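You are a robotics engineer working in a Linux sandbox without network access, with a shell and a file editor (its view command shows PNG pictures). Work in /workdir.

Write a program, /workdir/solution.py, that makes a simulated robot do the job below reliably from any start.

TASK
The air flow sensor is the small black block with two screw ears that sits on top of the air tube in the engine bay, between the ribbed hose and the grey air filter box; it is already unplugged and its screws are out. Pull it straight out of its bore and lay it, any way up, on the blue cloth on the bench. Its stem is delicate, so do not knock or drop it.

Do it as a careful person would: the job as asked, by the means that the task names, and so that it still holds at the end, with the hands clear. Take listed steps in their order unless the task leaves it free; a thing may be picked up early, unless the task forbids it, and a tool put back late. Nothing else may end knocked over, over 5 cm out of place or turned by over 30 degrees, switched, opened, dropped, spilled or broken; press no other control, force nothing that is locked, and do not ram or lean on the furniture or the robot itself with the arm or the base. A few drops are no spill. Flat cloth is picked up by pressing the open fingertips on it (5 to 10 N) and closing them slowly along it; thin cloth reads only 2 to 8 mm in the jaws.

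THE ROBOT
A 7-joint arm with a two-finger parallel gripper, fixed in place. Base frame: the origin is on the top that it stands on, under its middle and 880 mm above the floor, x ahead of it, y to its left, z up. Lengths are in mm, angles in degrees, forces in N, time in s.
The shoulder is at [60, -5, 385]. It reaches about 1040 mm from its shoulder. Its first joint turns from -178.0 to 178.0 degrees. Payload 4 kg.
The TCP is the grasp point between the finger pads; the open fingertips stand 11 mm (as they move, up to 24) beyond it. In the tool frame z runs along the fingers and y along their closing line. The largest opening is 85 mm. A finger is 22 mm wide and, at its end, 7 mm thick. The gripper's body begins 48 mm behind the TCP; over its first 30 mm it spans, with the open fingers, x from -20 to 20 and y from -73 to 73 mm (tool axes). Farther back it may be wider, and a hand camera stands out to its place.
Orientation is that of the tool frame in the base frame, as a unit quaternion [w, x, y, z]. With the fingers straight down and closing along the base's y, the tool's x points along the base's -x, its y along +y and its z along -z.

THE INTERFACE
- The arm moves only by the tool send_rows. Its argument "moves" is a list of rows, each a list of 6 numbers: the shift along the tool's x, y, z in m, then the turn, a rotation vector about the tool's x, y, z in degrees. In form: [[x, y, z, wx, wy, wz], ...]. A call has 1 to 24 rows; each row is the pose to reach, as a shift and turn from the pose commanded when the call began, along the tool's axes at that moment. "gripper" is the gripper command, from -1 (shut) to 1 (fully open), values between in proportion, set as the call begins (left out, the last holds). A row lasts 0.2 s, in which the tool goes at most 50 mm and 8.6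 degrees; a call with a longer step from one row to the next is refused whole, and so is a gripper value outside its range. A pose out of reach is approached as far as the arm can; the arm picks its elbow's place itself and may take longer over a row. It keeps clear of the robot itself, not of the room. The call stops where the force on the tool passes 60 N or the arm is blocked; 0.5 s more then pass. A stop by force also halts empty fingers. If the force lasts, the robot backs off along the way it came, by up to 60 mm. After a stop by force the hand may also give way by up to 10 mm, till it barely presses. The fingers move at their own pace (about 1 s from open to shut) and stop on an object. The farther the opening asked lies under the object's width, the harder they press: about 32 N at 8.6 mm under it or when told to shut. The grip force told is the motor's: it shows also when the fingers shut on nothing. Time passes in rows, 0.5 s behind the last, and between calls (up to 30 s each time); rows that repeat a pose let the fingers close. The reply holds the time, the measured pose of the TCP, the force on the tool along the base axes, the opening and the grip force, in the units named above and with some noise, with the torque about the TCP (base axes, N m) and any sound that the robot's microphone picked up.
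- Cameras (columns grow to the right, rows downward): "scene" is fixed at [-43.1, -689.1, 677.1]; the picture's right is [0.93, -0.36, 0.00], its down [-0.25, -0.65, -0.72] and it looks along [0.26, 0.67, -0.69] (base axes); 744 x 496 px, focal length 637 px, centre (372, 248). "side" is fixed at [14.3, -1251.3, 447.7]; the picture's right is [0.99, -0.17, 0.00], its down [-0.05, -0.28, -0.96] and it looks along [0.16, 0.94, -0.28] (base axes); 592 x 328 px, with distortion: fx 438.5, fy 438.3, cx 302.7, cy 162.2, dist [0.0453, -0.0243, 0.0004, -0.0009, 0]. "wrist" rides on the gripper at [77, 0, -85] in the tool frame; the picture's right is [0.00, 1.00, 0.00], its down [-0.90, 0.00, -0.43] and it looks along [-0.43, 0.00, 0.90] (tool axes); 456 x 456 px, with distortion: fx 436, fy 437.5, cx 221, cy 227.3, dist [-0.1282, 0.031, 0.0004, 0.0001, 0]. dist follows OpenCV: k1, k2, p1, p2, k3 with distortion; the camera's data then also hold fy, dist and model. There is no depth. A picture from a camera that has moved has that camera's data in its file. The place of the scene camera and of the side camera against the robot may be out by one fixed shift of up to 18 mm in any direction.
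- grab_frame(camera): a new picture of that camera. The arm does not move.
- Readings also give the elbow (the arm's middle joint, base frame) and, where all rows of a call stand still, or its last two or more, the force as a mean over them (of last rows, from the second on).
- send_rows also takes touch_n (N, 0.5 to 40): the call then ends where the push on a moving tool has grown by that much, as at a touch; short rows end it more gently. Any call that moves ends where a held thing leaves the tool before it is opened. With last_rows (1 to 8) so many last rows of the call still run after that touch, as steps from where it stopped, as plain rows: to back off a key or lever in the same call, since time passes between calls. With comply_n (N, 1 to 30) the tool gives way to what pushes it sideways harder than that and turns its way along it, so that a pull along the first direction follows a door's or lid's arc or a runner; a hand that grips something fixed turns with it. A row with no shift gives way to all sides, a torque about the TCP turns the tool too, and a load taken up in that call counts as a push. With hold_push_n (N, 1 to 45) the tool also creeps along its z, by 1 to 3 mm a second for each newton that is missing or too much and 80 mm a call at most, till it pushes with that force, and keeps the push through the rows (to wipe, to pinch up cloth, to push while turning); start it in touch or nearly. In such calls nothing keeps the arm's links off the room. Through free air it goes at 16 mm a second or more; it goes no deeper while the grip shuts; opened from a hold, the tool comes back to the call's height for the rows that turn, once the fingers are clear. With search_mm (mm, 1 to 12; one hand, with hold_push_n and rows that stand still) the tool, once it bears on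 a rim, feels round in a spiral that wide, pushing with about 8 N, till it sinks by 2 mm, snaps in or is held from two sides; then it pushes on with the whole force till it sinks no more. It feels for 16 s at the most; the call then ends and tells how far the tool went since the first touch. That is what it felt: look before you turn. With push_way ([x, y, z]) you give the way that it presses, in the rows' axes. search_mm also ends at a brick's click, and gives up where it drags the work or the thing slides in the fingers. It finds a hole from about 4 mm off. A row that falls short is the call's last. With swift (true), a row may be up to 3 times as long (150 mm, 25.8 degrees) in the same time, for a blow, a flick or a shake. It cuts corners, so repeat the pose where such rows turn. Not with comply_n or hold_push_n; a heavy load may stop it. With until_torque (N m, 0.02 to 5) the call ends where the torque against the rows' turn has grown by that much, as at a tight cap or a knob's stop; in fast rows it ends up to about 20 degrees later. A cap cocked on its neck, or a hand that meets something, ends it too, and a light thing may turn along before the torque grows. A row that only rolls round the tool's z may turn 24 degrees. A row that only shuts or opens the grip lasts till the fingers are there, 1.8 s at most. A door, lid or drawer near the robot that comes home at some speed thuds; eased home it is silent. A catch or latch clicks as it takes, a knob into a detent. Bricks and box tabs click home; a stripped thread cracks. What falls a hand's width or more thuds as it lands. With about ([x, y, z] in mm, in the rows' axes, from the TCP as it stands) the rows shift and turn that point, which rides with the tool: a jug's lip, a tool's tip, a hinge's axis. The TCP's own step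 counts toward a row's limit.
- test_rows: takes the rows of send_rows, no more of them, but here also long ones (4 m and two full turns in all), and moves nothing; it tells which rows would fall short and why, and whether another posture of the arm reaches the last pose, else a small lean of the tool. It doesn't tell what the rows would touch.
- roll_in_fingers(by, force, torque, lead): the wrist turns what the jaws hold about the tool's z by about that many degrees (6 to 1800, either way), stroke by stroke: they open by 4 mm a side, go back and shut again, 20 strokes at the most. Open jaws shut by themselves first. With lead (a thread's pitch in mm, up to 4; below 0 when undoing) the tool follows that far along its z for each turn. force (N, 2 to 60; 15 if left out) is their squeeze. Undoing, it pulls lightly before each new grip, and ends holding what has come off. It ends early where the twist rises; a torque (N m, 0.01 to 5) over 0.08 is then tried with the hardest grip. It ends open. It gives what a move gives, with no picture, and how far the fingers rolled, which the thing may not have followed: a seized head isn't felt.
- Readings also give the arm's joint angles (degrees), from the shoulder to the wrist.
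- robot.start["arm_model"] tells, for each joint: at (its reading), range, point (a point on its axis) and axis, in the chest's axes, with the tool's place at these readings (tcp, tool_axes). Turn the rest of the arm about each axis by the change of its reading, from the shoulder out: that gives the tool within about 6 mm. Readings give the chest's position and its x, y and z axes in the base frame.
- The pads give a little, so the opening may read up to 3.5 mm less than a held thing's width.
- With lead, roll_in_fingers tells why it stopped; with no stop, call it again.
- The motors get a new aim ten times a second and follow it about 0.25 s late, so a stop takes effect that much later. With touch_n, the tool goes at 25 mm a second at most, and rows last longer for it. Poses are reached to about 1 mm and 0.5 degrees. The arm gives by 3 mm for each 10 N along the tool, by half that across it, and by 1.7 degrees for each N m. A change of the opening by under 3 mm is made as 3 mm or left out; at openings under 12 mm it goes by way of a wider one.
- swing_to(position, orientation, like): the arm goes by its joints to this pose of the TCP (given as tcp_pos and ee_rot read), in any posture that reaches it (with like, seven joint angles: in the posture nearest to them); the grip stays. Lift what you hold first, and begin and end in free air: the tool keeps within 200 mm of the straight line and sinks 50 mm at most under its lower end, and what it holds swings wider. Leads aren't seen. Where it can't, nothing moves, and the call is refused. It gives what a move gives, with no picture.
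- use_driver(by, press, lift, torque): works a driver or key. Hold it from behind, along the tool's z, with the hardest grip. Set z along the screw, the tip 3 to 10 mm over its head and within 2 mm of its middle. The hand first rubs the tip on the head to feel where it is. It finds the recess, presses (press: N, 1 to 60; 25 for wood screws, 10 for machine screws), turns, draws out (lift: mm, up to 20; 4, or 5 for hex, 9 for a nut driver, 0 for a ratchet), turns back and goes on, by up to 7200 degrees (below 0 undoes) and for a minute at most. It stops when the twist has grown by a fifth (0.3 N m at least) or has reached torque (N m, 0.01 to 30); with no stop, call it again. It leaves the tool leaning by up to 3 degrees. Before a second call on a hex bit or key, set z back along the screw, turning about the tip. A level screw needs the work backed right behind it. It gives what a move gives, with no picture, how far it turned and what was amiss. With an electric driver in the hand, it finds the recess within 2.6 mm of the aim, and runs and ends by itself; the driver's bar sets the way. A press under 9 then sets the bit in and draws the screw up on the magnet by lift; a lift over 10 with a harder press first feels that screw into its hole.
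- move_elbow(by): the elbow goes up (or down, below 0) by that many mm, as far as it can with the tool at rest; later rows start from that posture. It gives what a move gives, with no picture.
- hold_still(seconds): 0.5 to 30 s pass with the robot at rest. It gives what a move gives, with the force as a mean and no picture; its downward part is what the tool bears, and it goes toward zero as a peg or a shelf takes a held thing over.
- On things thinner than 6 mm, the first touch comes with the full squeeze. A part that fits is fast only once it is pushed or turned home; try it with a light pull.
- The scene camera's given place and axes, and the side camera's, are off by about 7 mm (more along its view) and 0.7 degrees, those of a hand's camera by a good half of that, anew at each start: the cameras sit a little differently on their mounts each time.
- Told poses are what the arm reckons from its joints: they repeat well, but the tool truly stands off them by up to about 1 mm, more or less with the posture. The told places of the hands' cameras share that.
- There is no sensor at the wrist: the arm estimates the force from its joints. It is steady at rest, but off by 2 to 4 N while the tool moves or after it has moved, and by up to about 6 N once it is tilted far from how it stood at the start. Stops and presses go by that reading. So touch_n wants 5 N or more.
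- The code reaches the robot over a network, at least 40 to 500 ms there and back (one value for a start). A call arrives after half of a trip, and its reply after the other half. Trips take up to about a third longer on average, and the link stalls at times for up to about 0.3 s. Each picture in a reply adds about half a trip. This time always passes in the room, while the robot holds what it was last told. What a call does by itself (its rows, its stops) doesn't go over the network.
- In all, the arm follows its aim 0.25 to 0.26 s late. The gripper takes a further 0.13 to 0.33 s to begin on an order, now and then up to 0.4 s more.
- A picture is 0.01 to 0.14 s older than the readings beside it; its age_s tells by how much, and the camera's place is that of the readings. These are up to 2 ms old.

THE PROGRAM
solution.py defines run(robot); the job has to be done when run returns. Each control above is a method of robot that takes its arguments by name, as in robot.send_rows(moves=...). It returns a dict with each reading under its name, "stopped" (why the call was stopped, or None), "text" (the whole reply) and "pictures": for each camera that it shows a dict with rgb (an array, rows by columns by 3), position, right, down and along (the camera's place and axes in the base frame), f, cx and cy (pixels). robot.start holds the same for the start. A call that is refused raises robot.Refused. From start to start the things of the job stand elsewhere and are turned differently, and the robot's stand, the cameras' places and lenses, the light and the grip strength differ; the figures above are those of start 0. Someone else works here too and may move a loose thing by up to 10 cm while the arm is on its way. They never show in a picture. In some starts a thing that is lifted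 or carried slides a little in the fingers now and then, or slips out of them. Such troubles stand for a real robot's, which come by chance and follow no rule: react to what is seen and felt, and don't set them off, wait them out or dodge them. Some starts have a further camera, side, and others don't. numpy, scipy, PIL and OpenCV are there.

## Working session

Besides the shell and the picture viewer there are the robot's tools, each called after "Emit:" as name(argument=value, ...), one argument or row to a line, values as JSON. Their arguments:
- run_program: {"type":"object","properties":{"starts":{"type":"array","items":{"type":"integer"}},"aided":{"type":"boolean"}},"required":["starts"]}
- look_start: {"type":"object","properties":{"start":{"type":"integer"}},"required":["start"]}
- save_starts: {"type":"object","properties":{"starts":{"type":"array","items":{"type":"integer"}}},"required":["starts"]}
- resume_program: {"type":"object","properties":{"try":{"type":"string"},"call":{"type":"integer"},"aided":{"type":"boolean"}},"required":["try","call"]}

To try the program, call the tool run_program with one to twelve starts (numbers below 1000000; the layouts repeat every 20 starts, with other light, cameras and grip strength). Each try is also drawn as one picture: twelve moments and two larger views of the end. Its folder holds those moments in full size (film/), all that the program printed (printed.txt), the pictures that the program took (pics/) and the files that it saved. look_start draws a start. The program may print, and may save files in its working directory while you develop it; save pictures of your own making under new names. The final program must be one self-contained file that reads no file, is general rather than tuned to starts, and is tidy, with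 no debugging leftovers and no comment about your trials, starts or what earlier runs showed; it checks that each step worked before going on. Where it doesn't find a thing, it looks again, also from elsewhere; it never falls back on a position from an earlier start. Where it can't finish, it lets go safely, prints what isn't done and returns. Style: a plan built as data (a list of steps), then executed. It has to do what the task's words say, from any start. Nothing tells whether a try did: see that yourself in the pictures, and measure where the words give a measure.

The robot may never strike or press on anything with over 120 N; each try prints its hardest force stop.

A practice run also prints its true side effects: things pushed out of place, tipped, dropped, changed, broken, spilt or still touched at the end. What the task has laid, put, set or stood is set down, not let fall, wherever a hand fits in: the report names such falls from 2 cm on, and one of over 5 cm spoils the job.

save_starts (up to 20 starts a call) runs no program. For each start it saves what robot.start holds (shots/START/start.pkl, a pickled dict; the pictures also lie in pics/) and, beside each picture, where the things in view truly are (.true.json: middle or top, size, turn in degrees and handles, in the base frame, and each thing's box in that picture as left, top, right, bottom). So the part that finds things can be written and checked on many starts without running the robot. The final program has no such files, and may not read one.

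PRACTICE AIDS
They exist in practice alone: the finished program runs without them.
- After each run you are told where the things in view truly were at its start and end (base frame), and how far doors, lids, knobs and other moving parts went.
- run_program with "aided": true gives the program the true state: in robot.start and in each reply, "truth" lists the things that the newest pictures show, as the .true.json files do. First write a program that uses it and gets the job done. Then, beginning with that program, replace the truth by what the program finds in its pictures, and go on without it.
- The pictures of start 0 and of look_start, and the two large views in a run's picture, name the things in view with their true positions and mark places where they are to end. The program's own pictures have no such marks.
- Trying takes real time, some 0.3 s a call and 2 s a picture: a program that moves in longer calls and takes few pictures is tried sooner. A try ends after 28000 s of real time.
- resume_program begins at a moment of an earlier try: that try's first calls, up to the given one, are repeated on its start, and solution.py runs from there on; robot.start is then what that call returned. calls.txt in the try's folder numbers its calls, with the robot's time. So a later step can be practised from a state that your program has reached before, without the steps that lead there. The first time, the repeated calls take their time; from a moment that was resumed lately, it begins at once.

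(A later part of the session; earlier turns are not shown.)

View /workdir/pics/mm.png

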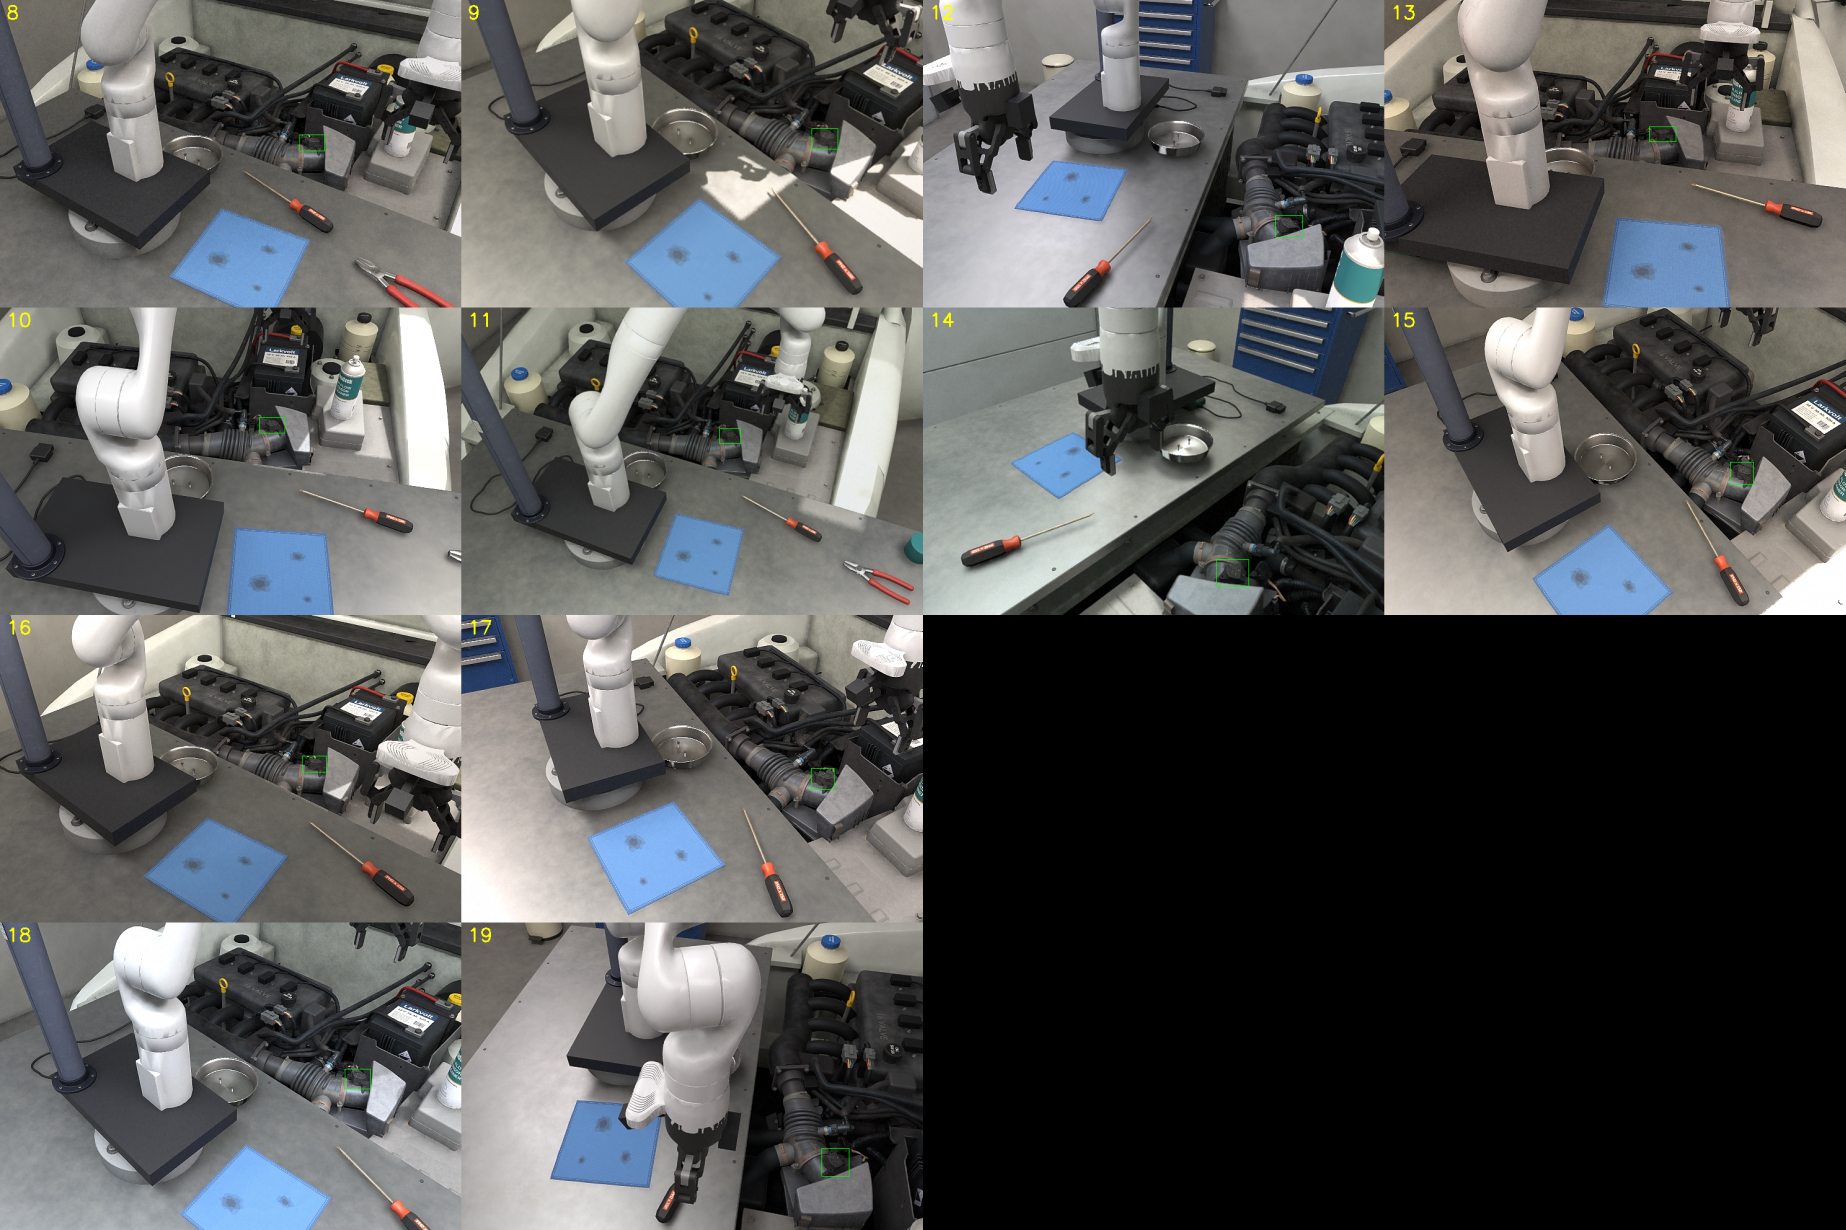

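Emit:
run_program(
  starts=[0],
  aided=true,
)

```text
start 0: the program ran to its end; ended at 34 s after 20 calls; force stops 0; side effects: none; picture: runs/002_start0/film.png
truly, at the start (base frame, mm): air flow sensor middle [509.0, -192.0, -61.0], turned -59.0 degrees; shop cloth middle [40.0, -260.0, 1.0], its own corners [[-69.0, -172.0, 1.0], [-48.0, -369.0, 1.0], [150.0, -349.0, 3.0], [129.0, -150.0, 1.0]], 100% lying open; spray button middle [625.0, -392.0, 138.0], slid to -0.0 (shut 0.0, open 3.0); plug latch middle [555.0, -126.0, -59.0], turned to -0.0 degrees (shut 0.0, open 9.0); sensor wiring plug middle [548.0, -130.0, -63.0], turned -79.0 degrees; sensor cleaner can middle [625.0, -393.0, 37.0], turned -133.0 degrees; sensor wire middle [587.0, -136.0, -81.0]; sensor wire middle [587.0, -137.0, -81.0]; sensor wire middle [588.0, -134.0, -81.0]; fuse box lid middle [649.0, -388.0, -75.0], turned -90.0 degrees; oil filler cap middle [675.0, 170.0, -30.0], turned -90.0 degrees
truly, at the end (base frame, mm): air flow sensor middle [509.0, -192.0, -61.0], turned -59.0 degrees; shop cloth middle [40.0, -260.0, 1.0], its own corners [[-69.0, -172.0, 1.0], [-48.0, -369.0, 1.0], [150.0, -349.0, 3.0], [129.0, -150.0, 1.0]], 100% lying open; plug latch middle [555.0, -126.0, -59.0], turned to -0.0 degrees (shut 0.0, open 9.0); sensor wiring plug middle [548.0, -130.0, -63.0], turned -79.0 degrees; sensor wire middle [587.0, -137.0, -81.0]; sensor wire middle [587.0, -136.0, -81.0]; sensor wire middle [588.0, -134.0, -81.0]; sensor cleaner can middle [625.0, -393.0, 37.0], turned -133.0 degrees; spray button middle [625.0, -392.0, 138.0], slid to -0.0 (shut 0.0, open 3.0); fuse box lid middle [649.0, -388.0, -75.0], turned -90.0 degrees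; cross-head screwdriver middle [219.0, -278.0, 13.0], turned -104.0 degrees; steel parts dish middle [210.0, -10.0, 21.0], turned -90.0 degrees; oil filler cap middle [675.0, 170.0, -30.0], turned -90.0 degrees
truly, parts that move: spray button slides from 0 (shut) to 3 (open) mm: -0 at the start, -0 to -0 on the way, -0 at the end; plug latch turns from 0 (shut) to 9 (open) degrees: -0 at the start, -0 to -0 on the way, -0 at the end
(380, 0, 0) [ 423. -192.  223.] [422.1, -192.1, 223.0] None [0.9, 31.3, 41.6, 110.1, -27.4, 48.7, -124.8] []
(380, 0, 25) [ 540. -192.  235.] [540.3, -192.0, 234.9] None [-1.5, 59.2, 41.5, 56.0, -21.2, 96.2, -144.9] []
(250, 0, 25) [ 541. -192.  105.] [540.3, -191.4, 105.4] None [-1.8, 68.7, 38.7, 60.7, -25.4, 82.8, -144.9] []
(200, 0, 0) [ 500. -192.   61.] [500.5, -192.5, 61.0] None [-2.6, 55.7, 33.6, 100.7, -47.0, 38.5, -117.1] []
(200, 0, 25) [ 541. -192.   55.] [541.2, -191.4, 55.0] None [-0.5, 74.8, 42.4, 59.7, -31.1, 80.6, -143.2] []
(200, 40, 0) [ 502. -198.   61.] [501.7, -197.8, 60.8] None [-9.6, 53.5, 23.4, 99.8, -35.1, 34.1, -86.0] []
(200, -40, 0) [ 502. -186.   61.] [502.1, -186.0, 60.3] None [3.2, 58.8, 42.4, 100.8, -55.5, 44.1, -151.5] []
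(220, 0, -20) [ 454. -192.   66.] [454.1, -192.3, 66.3] None [-52.9, 51.7, -26.5, 125.2, -40.1, -13.0, -101.1] []
(220, -80, 0) [ 506. -175.   79.] [505.4, -173.9, 78.8] None [-43.3, 56.0, -35.6, 99.5, -132.3, -40.8, -98.0] []
(220, 80, 0) [ 506. -209.   79.] [505.9, -210.1, 77.7] None [-58.8, 71.4, -63.4, 95.5, -108.3, -63.2, 52.2] []
time_s: 33.1
tcp_pos: [505.9, -210.1, 77.7]
ee_rot: [-0.001, -0.642, 0.767, 0.003]
ft_force: [-1.0, 1.7, 0.1]
ft_torque: [-0.14, 0.08, -0.05]
width: 85.1
grip_force: 0.2
joint angles: [-58.8, 71.4, -63.4, 95.5, -108.3, -63.2, 52.2]
elbow: [257.9, -343.9, 524.0]
joints allow a turn about the tool's z of: [270.0, -120.0]
chest position: [0.0, -0.2, 384.8]
chest axes: [[1.0, 0.0, 0.0], [0.0, 1.0, 0.0], [0.0, 0.0, 1.0]]
taken
```

```bash
cd /workdir; ls runs/002_start0 runs/002_start0/pics; cat runs/002_start0/calls.txt | head -8; python3 -c "
import cv2,numpy as np,pickle,glob
f=glob.glob('runs/002_start0/**/views.pkl',recursive=True);print(f)
o=pickle.load(open(f[0],'rb'))
print(o[0].keys())
a=[x['pictures']['wrist']['rgb'][:,:,::-1] for x in o]
a=[(255*(x/255.)**.7).astype(np.uint8) for x in a]
cv2.imwrite('pics/v.png',np.vstack([np.hstack(a[:3]),np.hstack(a[3:6]),np.hstack(a[6:9])]))
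"
```

```text
runs/002_start0:
calls.txt
film
film.png
pics
printed.txt
solution.py
views.pkl

runs/002_start0/pics:
000_scene.json
000_scene.png
000_side.json
000_side.png
000_wrist.json
000_wrist.png
002_wrist.json
002_wrist.png
004_wrist.json
004_wrist.png
007_wrist.json
007_wrist.png
009_wrist.json
009_wrist.png
012_wrist.json
012_wrist.png
015_wrist.json
015_wrist.png
017_wrist.json
017_wrist.png
020_wrist.json
020_wrist.png
022_wrist.json
022_wrist.png
026_wrist.json
026_wrist.png
1 2.0 s send_rows
2 2.5 s grab_frame
3 4.8 s send_rows
4 5.2 s grab_frame
5 7.3 s send_rows
6 7.8 s grab_frame
7 10.0 s send_rows
8 10.5 s grab_frame
['runs/002_start0/views.pkl']
dict_keys(['stopped', 'text', 'taken', 'truth', 'pictures'])
```

View /workdir/pics/v.png

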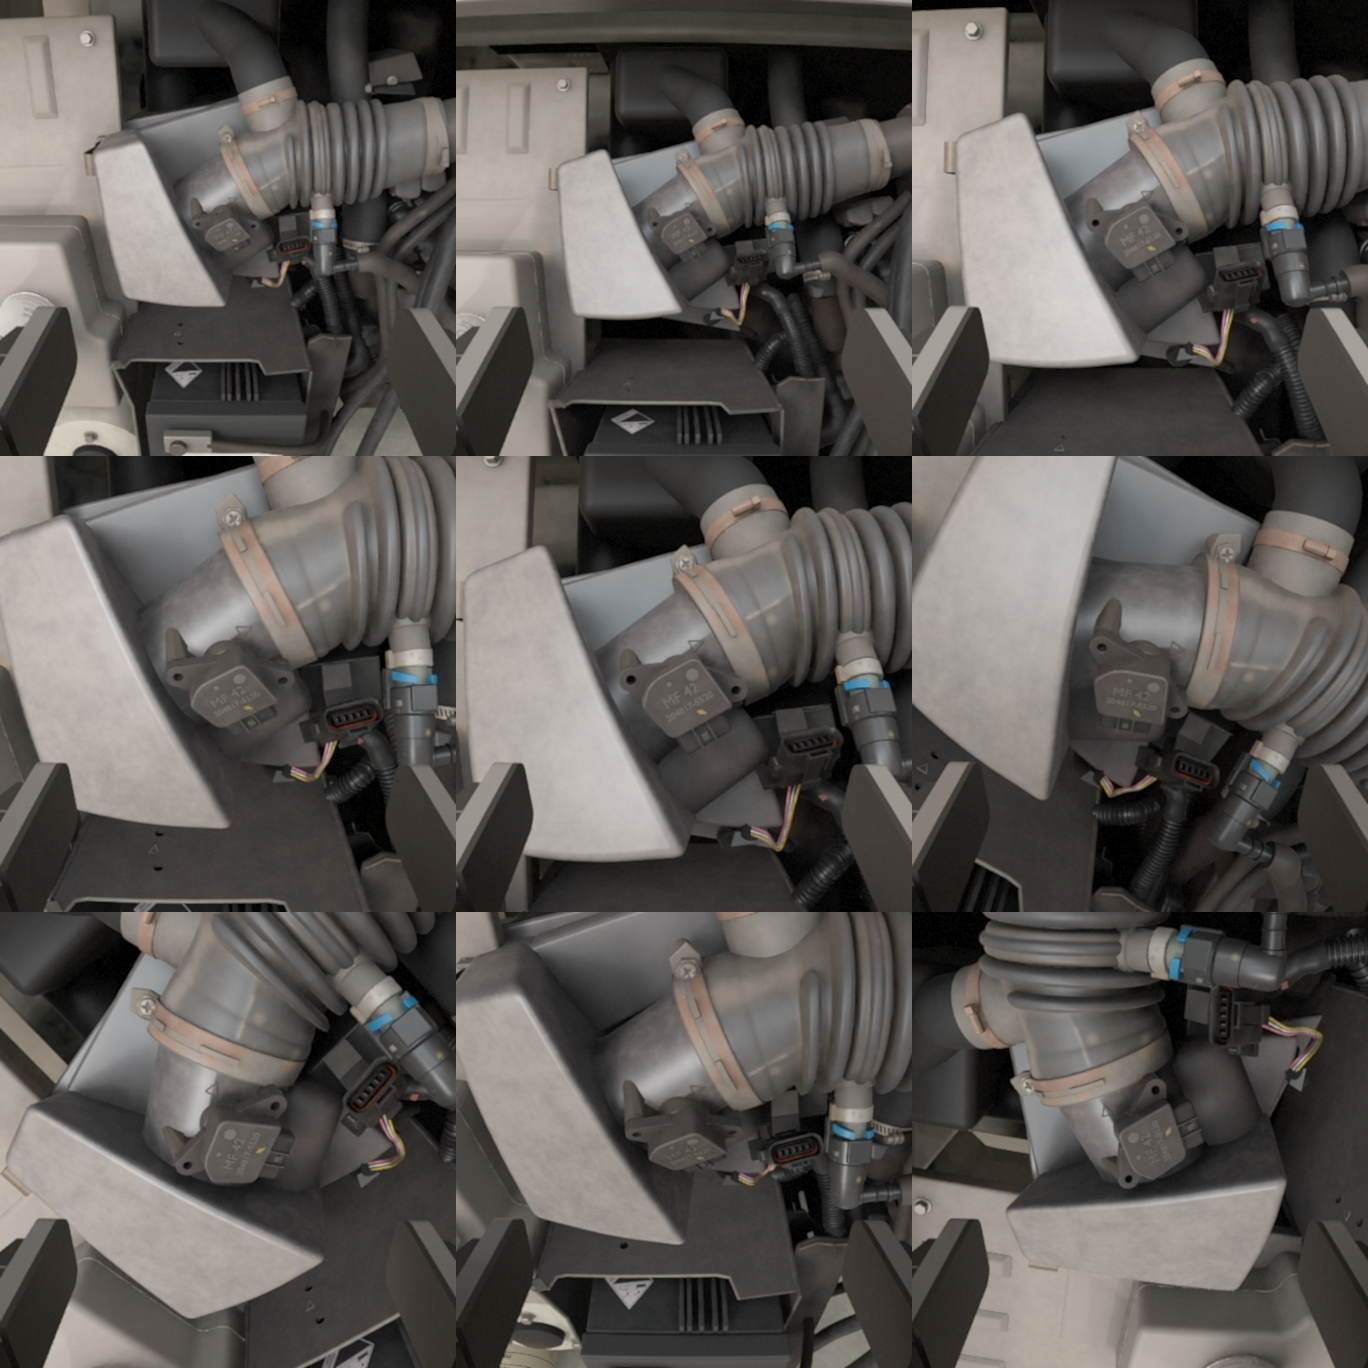

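```bash
cd /workdir; cat > geo.py <<'E'
import numpy as np,cv2,pickle
def K(c): return np.array([[c['f'],0,c['cx']],[0,c.get('fy',c['f']),c['cy']],[0,0,1.]])
def RC(c):
    R=np.array([c['right'],c['down'],c['along']],float);u,s,v=np.linalg.svd(R);return u@v
def proj(c,P):
    P=np.asarray(P,float);q=(P-c['position'])@RC(c).T
    x=q[...,0]/q[...,2];y=q[...,1]/q[...,2]
    k1,k2,p1,p2,k3=c.get('dist',np.zeros(5));r=x*x+y*y;g=1+r*(k1+r*(k2+r*k3))
    xd=x*g+2*p1*x*y+p2*(r+2*x*x);yd=y*g+p1*(r+2*y*y)+2*p2*x*y
    return np.stack([c['f']*xd+c['cx'],c.get('fy',c['f'])*yd+c['cy']],-1)
def ray(c,uv):
    n=cv2.undistortPoints(np.array(uv,float).reshape(-1,1,2),K(c),np.array(c.get('dist',np.zeros(5)),float)).reshape(-1,2)
    d=np.c_[n,np.ones(len(n))]@RC(c);return d/np.linalg.norm(d,axis=1)[:,None]
def tri(cs,uvs):
    A=np.zeros((3,3));b=np.zeros(3)
    for c,uv in zip(cs,uvs):
        d=ray(c,uv)[0];M=np.eye(3)-np.outer(d,d);A+=M;b+=M@c['position']
    return np.linalg.solve(A,b)
E
python3 -c "
from geo import *
o=pickle.load(open('runs/002_start0/views.pkl','rb'))
a=[]
for i in (3,4,5,6,7,8,9,2):
    c=o[i]['pictures']['wrist'];u,v=proj(c,[513,-190,-35]).round().astype(int)
    im=c['rgb'][v-80:v+80,u-80:u+80,::-1];im=np.clip(255*(im/130.)**.8,0,255).astype(np.uint8)
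    a.append(cv2.resize(im,None,fx=3,fy=3,interpolation=cv2.INTER_CUBIC));print(i,u-80,v-80)
cv2.imwrite('pics/v.png',np.vstack([np.hstack(a[:4]),np.hstack(a[4:8])]))
print(o[4]['truth'][0])
"
```

```text
3 148 151
4 145 155
5 140 155
6 150 149
7 146 150
8 148 144
9 135 154
2 143 152
{'name': 'air flow sensor', 'centre': [509.0, -192.0, -61.0], 'size': [50.0, 48.0, 61.0], 'yaw': -59.0, 'tilt': 15, 'foot_top_z': [-97.0, -24.0]}
```

View /workdir/pics/v.png

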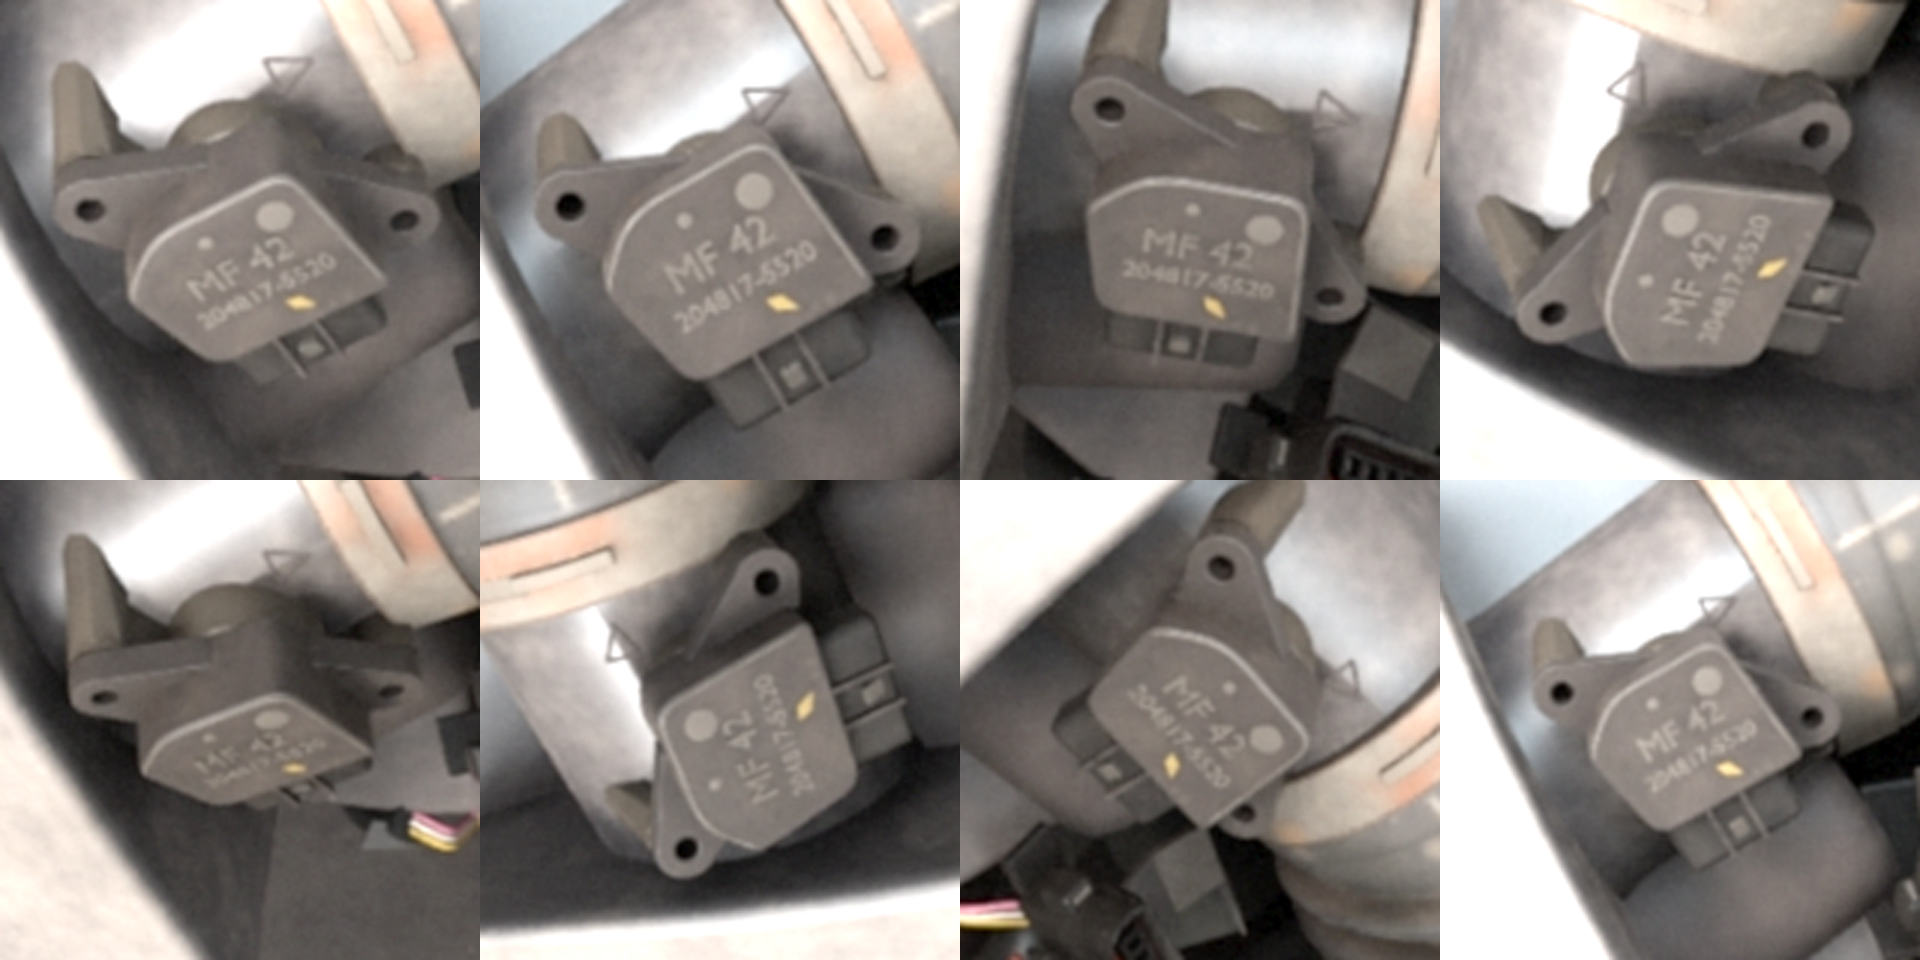

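```bash
cd /workdir; cat > ba.py <<'E'
from geo import *
from scipy.optimize import least_squares
from scipy.spatial.transform import Rotation as Rot
np.set_printoptions(precision=2,suppress=True)
o=pickle.load(open('runs/002_start0/views.pkl','rb'))
off={3:(148,151,0,0),4:(145,155,480,0),5:(140,155,960,0),6:(150,149,1440,0),7:(146,150,0,480),8:(148,144,480,480),9:(135,154,960,480),2:(143,152,1440,480)}
N=['hL','hR','big','small','yel','nub','cor']
obs={3:[(90,210),(404,219),(275,215),(205,243),(299,302),(311,347),(385,283)],
4:[(570,205),(884,237),(753,190),(684,219),(781,304),(794,375),(873,281)],
5:[(1108,108),(1329,296),(1263,229),(1192,209),(1213,307),(1180,344),(1297,341)],
6:[(1552,313),(1815,134),(1680,219),(1646,280),(1772,268),(1823,293),(1831,197)],
7:[(103,696),(391,691),(270,719),(209,737),(294,768),None,(372,757)],
8:[(686,849),(766,582),(700,724),(714,784),(806,706),(875,692),(810,622)],
9:[(1221,567),(1243,813),(1265,739),(1230,688),(1172,765),(1110,772),(1203,829)],
2:[(1561,692),(1812,716),(1707,681),(1652,703),(1729,769),(1740,826),(1802,751)]}
def uv(i,p): u,v,a,b=off[i];return np.array([(p[0]-a+.5)/3-.5+u,(p[1]-b+.5)/3-.5+v])
C={i:o[i]['pictures']['wrist'] for i in range(10)}
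def fix(c,x):
    c=dict(c);R=RC(c);c['position']=c['position']+x[:3]@R
    R=Rot.from_rotvec(x[3:6],degrees=True).as_matrix()@R
    c['right'],c['down'],c['along']=R;return c
P0=np.array([tri([C[i] for i in obs if obs[i][k]],[uv(i,obs[i][k]) for i in obs if obs[i][k]]) for k in range(7)])
def res(x):
    P=x[6:].reshape(-1,3);r=[]
    for i in obs:
        c=fix(C[i],x)
        for k in range(7):
            if obs[i][k]: r+=list(proj(c,P[k])-uv(i,obs[i][k]))
    return np.r_[r,x[:3]/4*.5,x[3:6]/.4*.5]
x0=np.r_[np.zeros(6),P0.ravel()]
s=least_squares(res,x0)
X=s.x;P=X[6:].reshape(-1,3)
if __name__=='__main__':
    print(P0,np.sqrt(np.mean(res(x0)**2)));print(X[:6],np.sqrt(np.mean(s.fun**2)));print(P)
    Q=P[[2,3,4,6]];n=np.linalg.svd(Q-Q.mean(0))[2][2];n*=np.sign(n[2]);print(n,np.degrees(np.arccos(n[2])),np.degrees(np.arctan2(n[1],n[0])))
    print((P-Q.mean(0))@n,np.linalg.norm(P[0]-P[1]))
    print(s.fun[:-6].reshape(-1,2)[::7])
E
python3 ba.py
```

```text
[[ 507.85 -213.96  -36.  ]
 [ 512.33 -164.91  -41.67]
 [ 505.39 -186.06  -28.26]
 [ 509.64 -196.21  -28.11]
 [ 522.16 -181.62  -32.6 ]
 [ 533.59 -179.36  -38.06]
 [ 518.96 -167.82  -32.87]] 3.197437963496854
[-3.13 -0.14  0.84  0.17  0.08  0.1 ] 0.414090799246763
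[[ 508.08 -216.53  -35.28]
 [ 512.6  -167.76  -41.29]
 [ 505.65 -188.8   -27.83]
 [ 509.88 -198.9   -27.59]
 [ 522.36 -184.41  -32.14]
 [ 533.72 -182.06  -37.57]
 [ 519.19 -170.65  -32.59]]
[0.23 0.1  0.97] 14.188035008805862 23.166978832079675
[-9.45 -9.56 -0.1   0.11 -0.1  -2.57  0.09] 49.345763255862785
[[-0.27 -0.36]
 [ 0.07  0.1 ]
 [ 0.04  0.49]
 [ 0.34 -0.33]
 [-0.05  0.47]
 [-0.21 -0.05]
 [ 0.26 -0.54]
 [ 0.19  0.32]]
```

```bash
cd /workdir; cat > ortho.py <<'E'
from ba import *
CF={i:fix(C[i],X) for i in C}
# frame: z normal, x along the text
t=np.radians(15);a=np.radians(25)
n=np.array([np.sin(t)*np.cos(a),np.sin(t)*np.sin(a),np.cos(t)])
h=np.array([np.cos(np.radians(121)),np.sin(np.radians(121)),0]);ex=h.copy();ex[2]=-(h@n)/n[2];ex/=np.linalg.norm(ex)
RS=np.c_[ex,np.cross(n,ex),n]
O=np.array([509,-192,-61.]);O=O+n*((P[[2,3,4,6]].mean(0)-O)@n)
def ortho(c,z,half=40,s=10,R=RS,O=O):
    g=(np.arange(int(2*half*s))+.5)/s-half
    x,y=np.meshgrid(g,-g);Q=O+np.stack([x,y,x*0+z],-1)@R.T
    m=proj(c,Q).astype(np.float32)
    return cv2.remap(c['rgb'],m[...,0],m[...,1],cv2.INTER_CUBIC)
if __name__=='__main__':
    print(O,RS,(P-O)@RS)
    out=[]
    for z in (0,-9.5):
        im=np.mean([ortho(CF[i],z) for i in (3,4,5,6,8,9)],0) if z==0 else ortho(CF[4],z)
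        im=np.clip(255*(im[:,:,::-1]/120.)**.9,0,255).astype(np.uint8).copy()
        for k in range(0,800,100):
            for j in range(0,800,100): cv2.drawMarker(im,(k,j),(0,0,255),0,7)
        out.append(im)
    cv2.imwrite('pics/v.png',np.hstack(out))
E
python3 ortho.py
```

```text
[ 516.47 -188.52  -30.25] [[-0.51 -0.82  0.23]
 [ 0.86 -0.5   0.11]
 [ 0.03  0.26  0.97]] [[-19.83  19.73  -9.89]
 [ 19.47 -10.11  -9.3 ]
 [  5.4    9.69  -0.23]
 [ -5.43  11.35  -0.11]
 [  0.44  -7.41   0.  ]
 [ -3.55 -19.37  -2.31]
 [ 13.84 -11.85   0.34]]
```

View /workdir/pics/v.png

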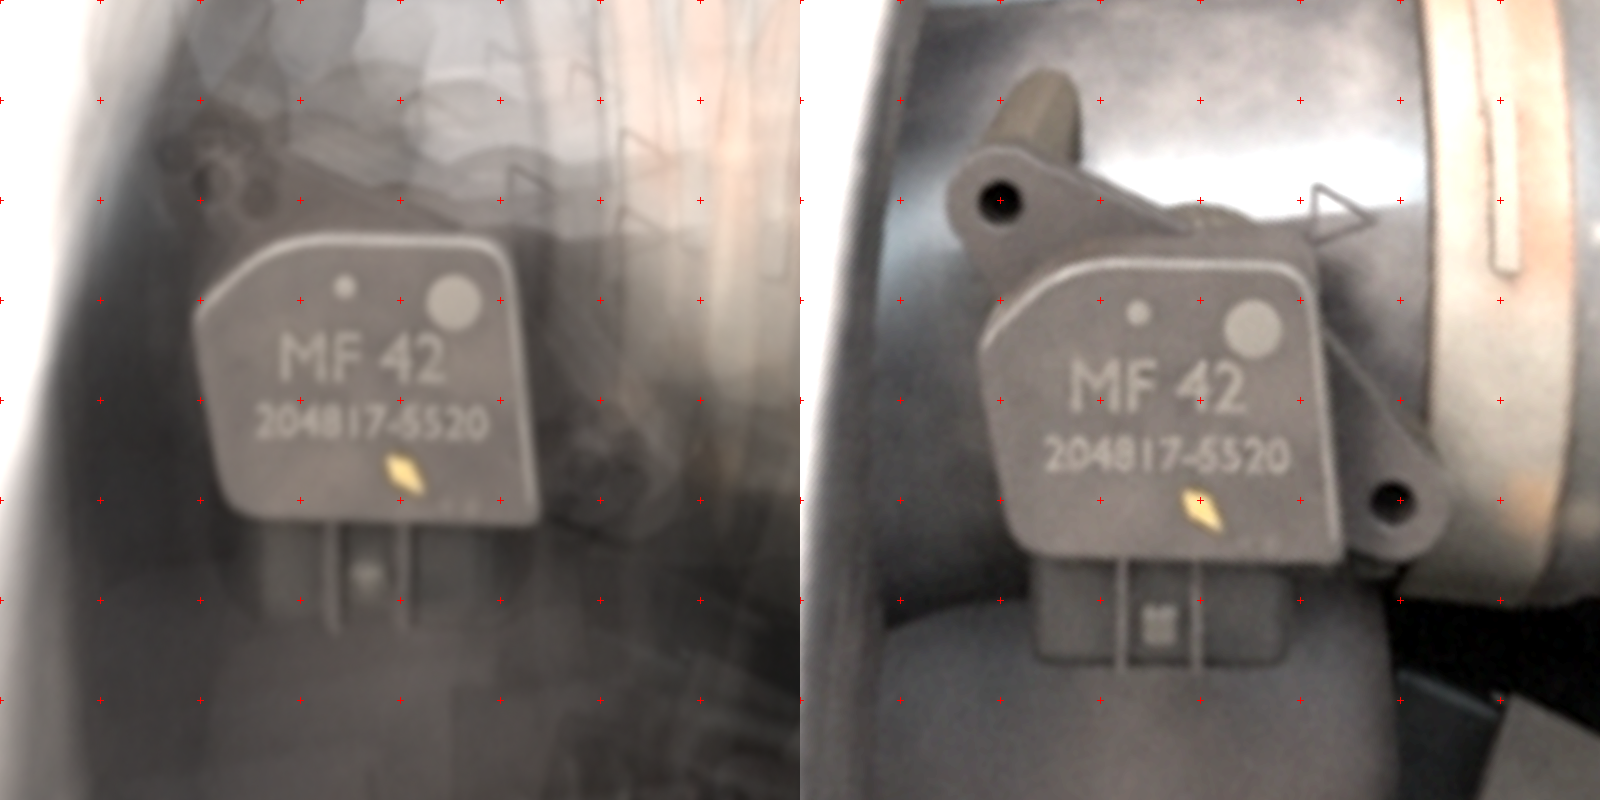

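```bash
cd /workdir; cat > sweep.py <<'E'
from ortho import *
zs=np.arange(-70,50,1.)
ids=(2,3,4,5,6,8,9)
cost=[]
for z in zs:
    ims=[cv2.cvtColor(ortho(CF[i],z,half=80,s=2.5),cv2.COLOR_RGB2GRAY).astype(np.float32) for i in ids]
    ims=[np.log(cv2.GaussianBlur(x,(0,0),.8)+8) for x in ims]
    ims=[x-cv2.GaussianBlur(x,(0,0),4) for x in ims]
    ims=[x/np.sqrt(cv2.GaussianBlur(x*x,(0,0),4)+1e-4) for x in ims]
    cc=np.array([cv2.GaussianBlur(ims[a]*ims[b],(0,0),4) for a in range(len(ids)) for b in range(a)])
    cc.sort(0);cost.append(cc[-12:].mean(0))
cost=np.array(cost);h=zs[cost.argmax(0)];q=cost.max(0)
im=cv2.applyColorMap(((h+70)/120*255).astype(np.uint8),cv2.COLORMAP_JET);im[q<.35]=0
im=cv2.resize(im,None,fx=2,fy=2,interpolation=0)
for y in range(20,400,20):
    for x in range(20,400,20):
        if q[y,x]>.35: cv2.putText(im,'%d'%h[y,x],(2*x-12,2*y+4),0,.38,(0,0,0),1)
g=np.clip(255*(ortho(CF[4],-5,80,5)[:,:,::-1]/200.)**.7,0,255).astype(np.uint8)
cv2.imwrite('pics/v.png',np.hstack([im,g]))
E
python3 sweep.py
```

```text
(no output)
```

View /workdir/pics/v.png

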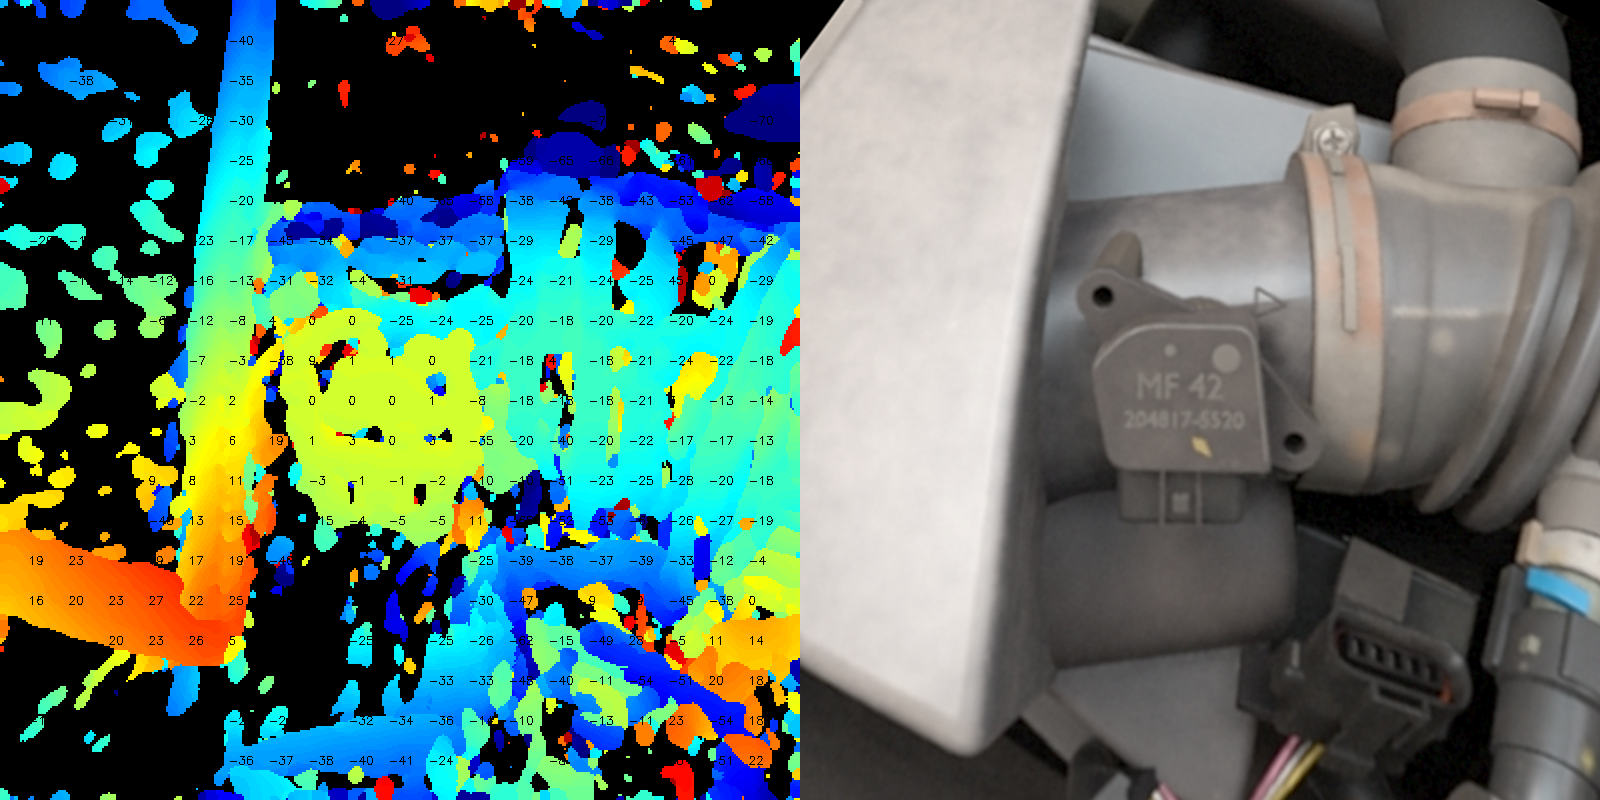

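```bash
cd /workdir; cat > dev_head.py <<'E'
import numpy as np, pickle
from scipy.spatial.transform import Rotation as Rot
np.set_printoptions(precision=1,suppress=True)
def rot(q): return Rot.from_quat([q[1],q[2],q[3],q[0]]).as_matrix()
def E(a,d): return Rot.from_euler(a,d,degrees=True).as_matrix()
class Arm:
    def __init__(s,robot): s.r=robot;s.st=robot.start;s.log=[]
    @property
    def p(s): return np.array(s.st['tcp_pos'])
    @property
    def R(s): return rot(s.st['ee_rot'])
    def rows(s,rows,tag='',**k):
        s.st=s.r.send_rows(moves=[[float(x) for x in r] for r in rows],**k)
        t=s.st
        if tag or t['stopped']: print(tag,t['time_s'],s.p,'F',t['ft_force'],'T',t['ft_torque'],'w',t['width'],t['grip_force'],t['stopped'],[l for l in t['text'].split('\n') if l.split(':')[0] not in ('time_s','tcp_pos','ee_rot','ft_force','ft_torque','width','grip_force','joint angles','elbow','chest position','chest axes') and not l.startswith('joints allow')])
        return t
    def goto(s,p,R,step=40,ang=8,tag='',**k):
        p0=s.p;R0=s.R
        d=R0.T@(np.array(p)-p0); w=Rot.from_matrix(R0.T@R).as_rotvec(degrees=True)
        n=int(max(1,np.ceil(np.linalg.norm(d)/step),np.ceil(np.linalg.norm(w)/ang)))
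        if n>22:
            f=20/n
            s.goto(p0+R0@d*f,R0@Rot.from_rotvec(w*f,degrees=True).as_matrix(),step,ang,**k)
            if s.st['stopped']: return
            return s.goto(p,R,step,ang,tag,**k)
        rows=[list(d*(i/n)/1000)+list(w*i/n) for i in range(1,n+1)]
        s.rows(rows+[rows[-1]],tag,**k)
        if tag: print('   err',s.p-p,Rot.from_matrix(s.R@R.T).as_rotvec(degrees=True),s.st['joint angles'])
    def shift(s,d,n,tag='',hold=2,**k):
        d=s.R.T@np.array(d,float)/1000
        rows=[list(d*i/n)+[0,0,0] for i in range(1,n+1)]
        return s.rows(rows+[rows[-1]]*hold,tag,**k)
    def grip(s,w,tag='grip'): return s.rows([[0]*6]*3,tag,gripper=w/42.5-1)
    def pic(s,tag,cam='wrist'):
        t=s.r.grab_frame(camera=cam)
        s.log.append(dict(tag=tag,cam=t['pictures'][cam],truth=t.get('truth'),p=s.p,R=s.R,w=s.st['width']))
        pickle.dump(s.log,open('views.pkl','wb'))
        for x in t.get('truth') or []:
            if x['name']=='air flow sensor': print('   ',tag,x)
DOWN=np.diag([-1.,1,-1])
CP=np.array([77,0,-85.]); CA=np.array([-.4304,0,.9027])
def view(target,dist,yaw,pitch,roll=0,F=np.eye(3)):
    R=F@E('z',yaw)@E('y',pitch)@E('x',roll)@DOWN
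    return np.array(target)-R@(CP+CA*dist),R
t=np.radians(15);a=np.radians(25)
n=np.array([np.sin(t)*np.cos(a),np.sin(t)*np.sin(a),np.cos(t)])
h=np.array([np.cos(np.radians(121)),np.sin(np.radians(121)),0]);ex=h.copy();ex[2]=-(h@n)/n[2];ex/=np.linalg.norm(ex)
RS=np.c_[ex,np.cross(n,ex),n];O=np.array([516.47,-188.52,-30.25])
def tip(w): return 11+np.sqrt(57**2-(37-(85-w)/2)**2)-np.sqrt(57**2-37**2)
def grasp(x,z,lean,y=-3.3):
    R=RS@E('y',lean)@np.diag([1.,-1,-1])
    return O+RS@[x,y,z]-R[:,2]*tip(40),R
E
cat dev_head.py - > solution.py <<'E'
def run(robot):
    A=Arm(robot)
    A.goto([A.p[0],A.p[1],250],A.R)
    p,R=grasp(0,0,15)
    A.goto(p+n*200,R,tag='high',gripper=56/42.5-1)
    A.goto(p+n*30,R,tag='pre')
    A.goto(p+n*30,R,tag='pre')
    A.pic('pre')
    for x,z in [(-1,-3),(-1,-6),(-1,-9),(-1,-13),(3,-13),(6,-13),(9,-13),(6,-16)]:
        p,R=grasp(x,z,15)
        A.goto(p,R,step=2,tag=f'at {x} {z}',touch_n=6)
        A.grip(0)
        A.rows([[0]*6]*3,'held')
        if z==-13 and x in(-1,6): A.pic('grip')
        A.grip(56,'')
    p,R=grasp(6,-13,15)
    A.goto(p,R,step=2,tag='final',touch_n=6)
    A.grip(0)
    for i in range(10): A.shift(n*1.5,3,'pull')
    for i in range(6): A.shift(n*6,4,'pull')
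    A.shift(n*40,8,'pull')
    A.pic('out');A.pic('out','scene');A.pic('out','side')
E
```

```text
(no output)
```

Emit:
run_program(
  starts=[0],
  aided=true,
)

```text
start 0: the program ran to its end; ended at 114 s after 61 calls; force stops 0; side effects: airflow sensor is still touched; picture: runs/003_start0/film.png
truly, at the start (base frame, mm): air flow sensor middle [509.0, -192.0, -61.0], turned -59.0 degrees; shop cloth middle [40.0, -260.0, 1.0], its own corners [[-69.0, -172.0, 1.0], [-48.0, -369.0, 1.0], [150.0, -349.0, 3.0], [129.0, -150.0, 1.0]], 100% lying open; spray button middle [625.0, -392.0, 138.0], slid to -0.0 (shut 0.0, open 3.0); plug latch middle [555.0, -126.0, -59.0], turned to -0.0 degrees (shut 0.0, open 9.0); sensor wiring plug middle [548.0, -130.0, -63.0], turned -79.0 degrees; sensor cleaner can middle [625.0, -393.0, 37.0], turned -133.0 degrees; sensor wire middle [587.0, -136.0, -81.0]; sensor wire middle [587.0, -137.0, -81.0]; sensor wire middle [588.0, -134.0, -81.0]; fuse box lid middle [649.0, -388.0, -75.0], turned -90.0 degrees; oil filler cap middle [675.0, 170.0, -30.0], turned -90.0 degrees
truly, at the end (base frame, mm): air flow sensor middle [530.0, -183.0, 26.0], turned -59.0 degrees; shop cloth middle [40.0, -260.0, 1.0], its own corners [[-69.0, -172.0, 1.0], [-48.0, -369.0, 1.0], [150.0, -349.0, 3.0], [129.0, -150.0, 1.0]], 100% lying open; plug latch middle [555.0, -126.0, -59.0], turned to -0.0 degrees (shut 0.0, open 9.0); sensor wiring plug middle [548.0, -130.0, -63.0], turned -79.0 degrees; sensor wire middle [587.0, -137.0, -81.0]; sensor wire middle [587.0, -136.0, -81.0]; sensor wire middle [588.0, -134.0, -81.0]; sensor cleaner can middle [625.0, -393.0, 37.0], turned -133.0 degrees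; spray button middle [625.0, -392.0, 138.0], slid to -0.0 (shut 0.0, open 3.0); fuse box lid middle [649.0, -388.0, -75.0], turned -90.0 degrees; steel parts dish middle [210.0, -10.0, 21.0], turned -90.0 degrees; oil filler cap middle [675.0, 170.0, -30.0], turned -90.0 degrees; cross-head screwdriver middle [219.0, -278.0, 13.0], turned -104.0 degrees
truly, parts that move: spray button slides from 0 (shut) to 3 (open) mm: -0 at the start, -0 to -0 on the way, -0 at the end; plug latch turns from 0 (shut) to 9 (open) degrees: -0 at the start, -0 to -0 on the way, -0 at the end
] F [0.5, 0.9, -0.6] T [0.09, 0.08, -0.07] w 40.1 31.6 None ['mean force: [-0.04, 0.65, -0.34]', 'heard: pop']
pull 82.7 [ 515.2 -175.1  -17.8] F [0.1, 0.4, -1.0] T [0.04, 0.17, -0.1] w 40.1 31.6 None ['mean force: [-0.16, 0.76, -0.84]']
pull 84.6 [ 515.6 -175.2  -16.9] F [0.8, 0.7, -0.8] T [0.1, 0.24, -0.05] w 40.1 31.9 None ['mean force: [0.73, 0.73, -0.76]']
pull 86.6 [ 516.7 -175.6  -15.2] F [1.1, 0.9, -0.5] T [-0.01, 0.37, -0.08] w 40.1 31.7 None ['mean force: [1.01, 1.08, -0.68]']
pull 88.5 [ 517.  -174.7  -13.4] F [-0.7, -0.2, -1.0] T [0.09, 0.09, -0.02] w 40.1 31.7 None ['mean force: [-0.75, -0.23, -1.01]']
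pull 90.5 [ 516.6 -174.8  -12.4] F [-1.3, 0.2, -1.7] T [0.04, -0.03, -0.01] w 40.1 31.8 None ['mean force: [-1.3, 0.25, -1.58]']
pull 92.4 [ 517.5 -175.   -10.9] F [-0.9, -0.2, -1.0] T [0.2, 0.0, -0.04] w 40.1 31.9 None ['mean force: [-0.9, -0.15, -1.02]']
pull 94.3 [ 517.9 -174.3  -10. ] F [-0.4, 0.0, -0.3] T [0.15, 0.05, -0.1] w 40.1 32.2 None ['mean force: [-0.44, -0.09, -0.34]']
pull 96.3 [ 518.  -174.1   -8.1] F [-0.8, 0.9, -0.1] T [0.02, 0.04, -0.11] w 40.1 32.4 None ['mean force: [-0.85, 0.87, -0.05]']
pull 98.5 [ 519.8 -173.9   -2.2] F [-0.7, -0.3, -1.5] T [0.1, 0.07, -0.03] w 40.1 32.1 None ['mean force: [-0.57, -0.21, -1.18]']
pull 100.7 [ 520.6 -173.     3.8] F [0.0, -0.4, -1.9] T [0.06, 0.15, 0.03] w 40.1 31.4 None ['mean force: [0.05, -0.37, -1.87]']
pull 102.8 [ 522.6 -172.7    9.4] F [-0.9, -0.6, -0.7] T [0.16, 0.01, 0.1] w 40.1 31.8 None ['mean force: [-0.95, -0.54, -0.67]']
pull 104.9 [ 524.4 -171.6   15.1] F [-0.4, 1.0, 0.5] T [-0.04, -0.02, 0.12] w 40.1 31.3 None ['mean force: [-0.44, 0.93, 0.42]']
pull 107.0 [ 525.3 -171.3   21.1] F [-0.4, 1.4, -0.6] T [-0.12, 0.04, 0.03] w 40.1 31.5 None ['mean force: [-0.42, 1.37, -0.62]']
pull 109.1 [ 526.4 -170.1   26.6] F [1.1, -0.3, -1.2] T [0.08, 0.37, 0.02] w 40.1 31.3 None ['mean force: [1.05, -0.23, -1.24]']
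pull 112.1 [ 536.3 -166.    65. ] F [-0.8, 0.2, -0.8] T [-0.06, 0.1, 0.06] w 40.1 31.7 None ['mean force: [-0.75, 0.23, -0.76]']
    out {'name': 'air flow sensor', 'centre': [530.0, -183.0, 27.0], 'size': [50.0, 48.0, 61.0], 'yaw': -59.0, 'tilt': 15, 'foot_top_z': [-10.0, 63.0]}
    out {'name': 'air flow sensor', 'centre': [530.0, -183.0, 26.0], 'size': [50.0, 48.0, 61.0], 'yaw': -59.0, 'tilt': 15, 'foot_top_z': [-10.0, 63.0]}
    out {'name': 'air flow sensor', 'centre': [530.0, -183.0, 27.0], 'size': [50.0, 48.0, 61.0], 'yaw': -59.0, 'tilt': 15, 'foot_top_z': [-10.0, 63.0]}
```

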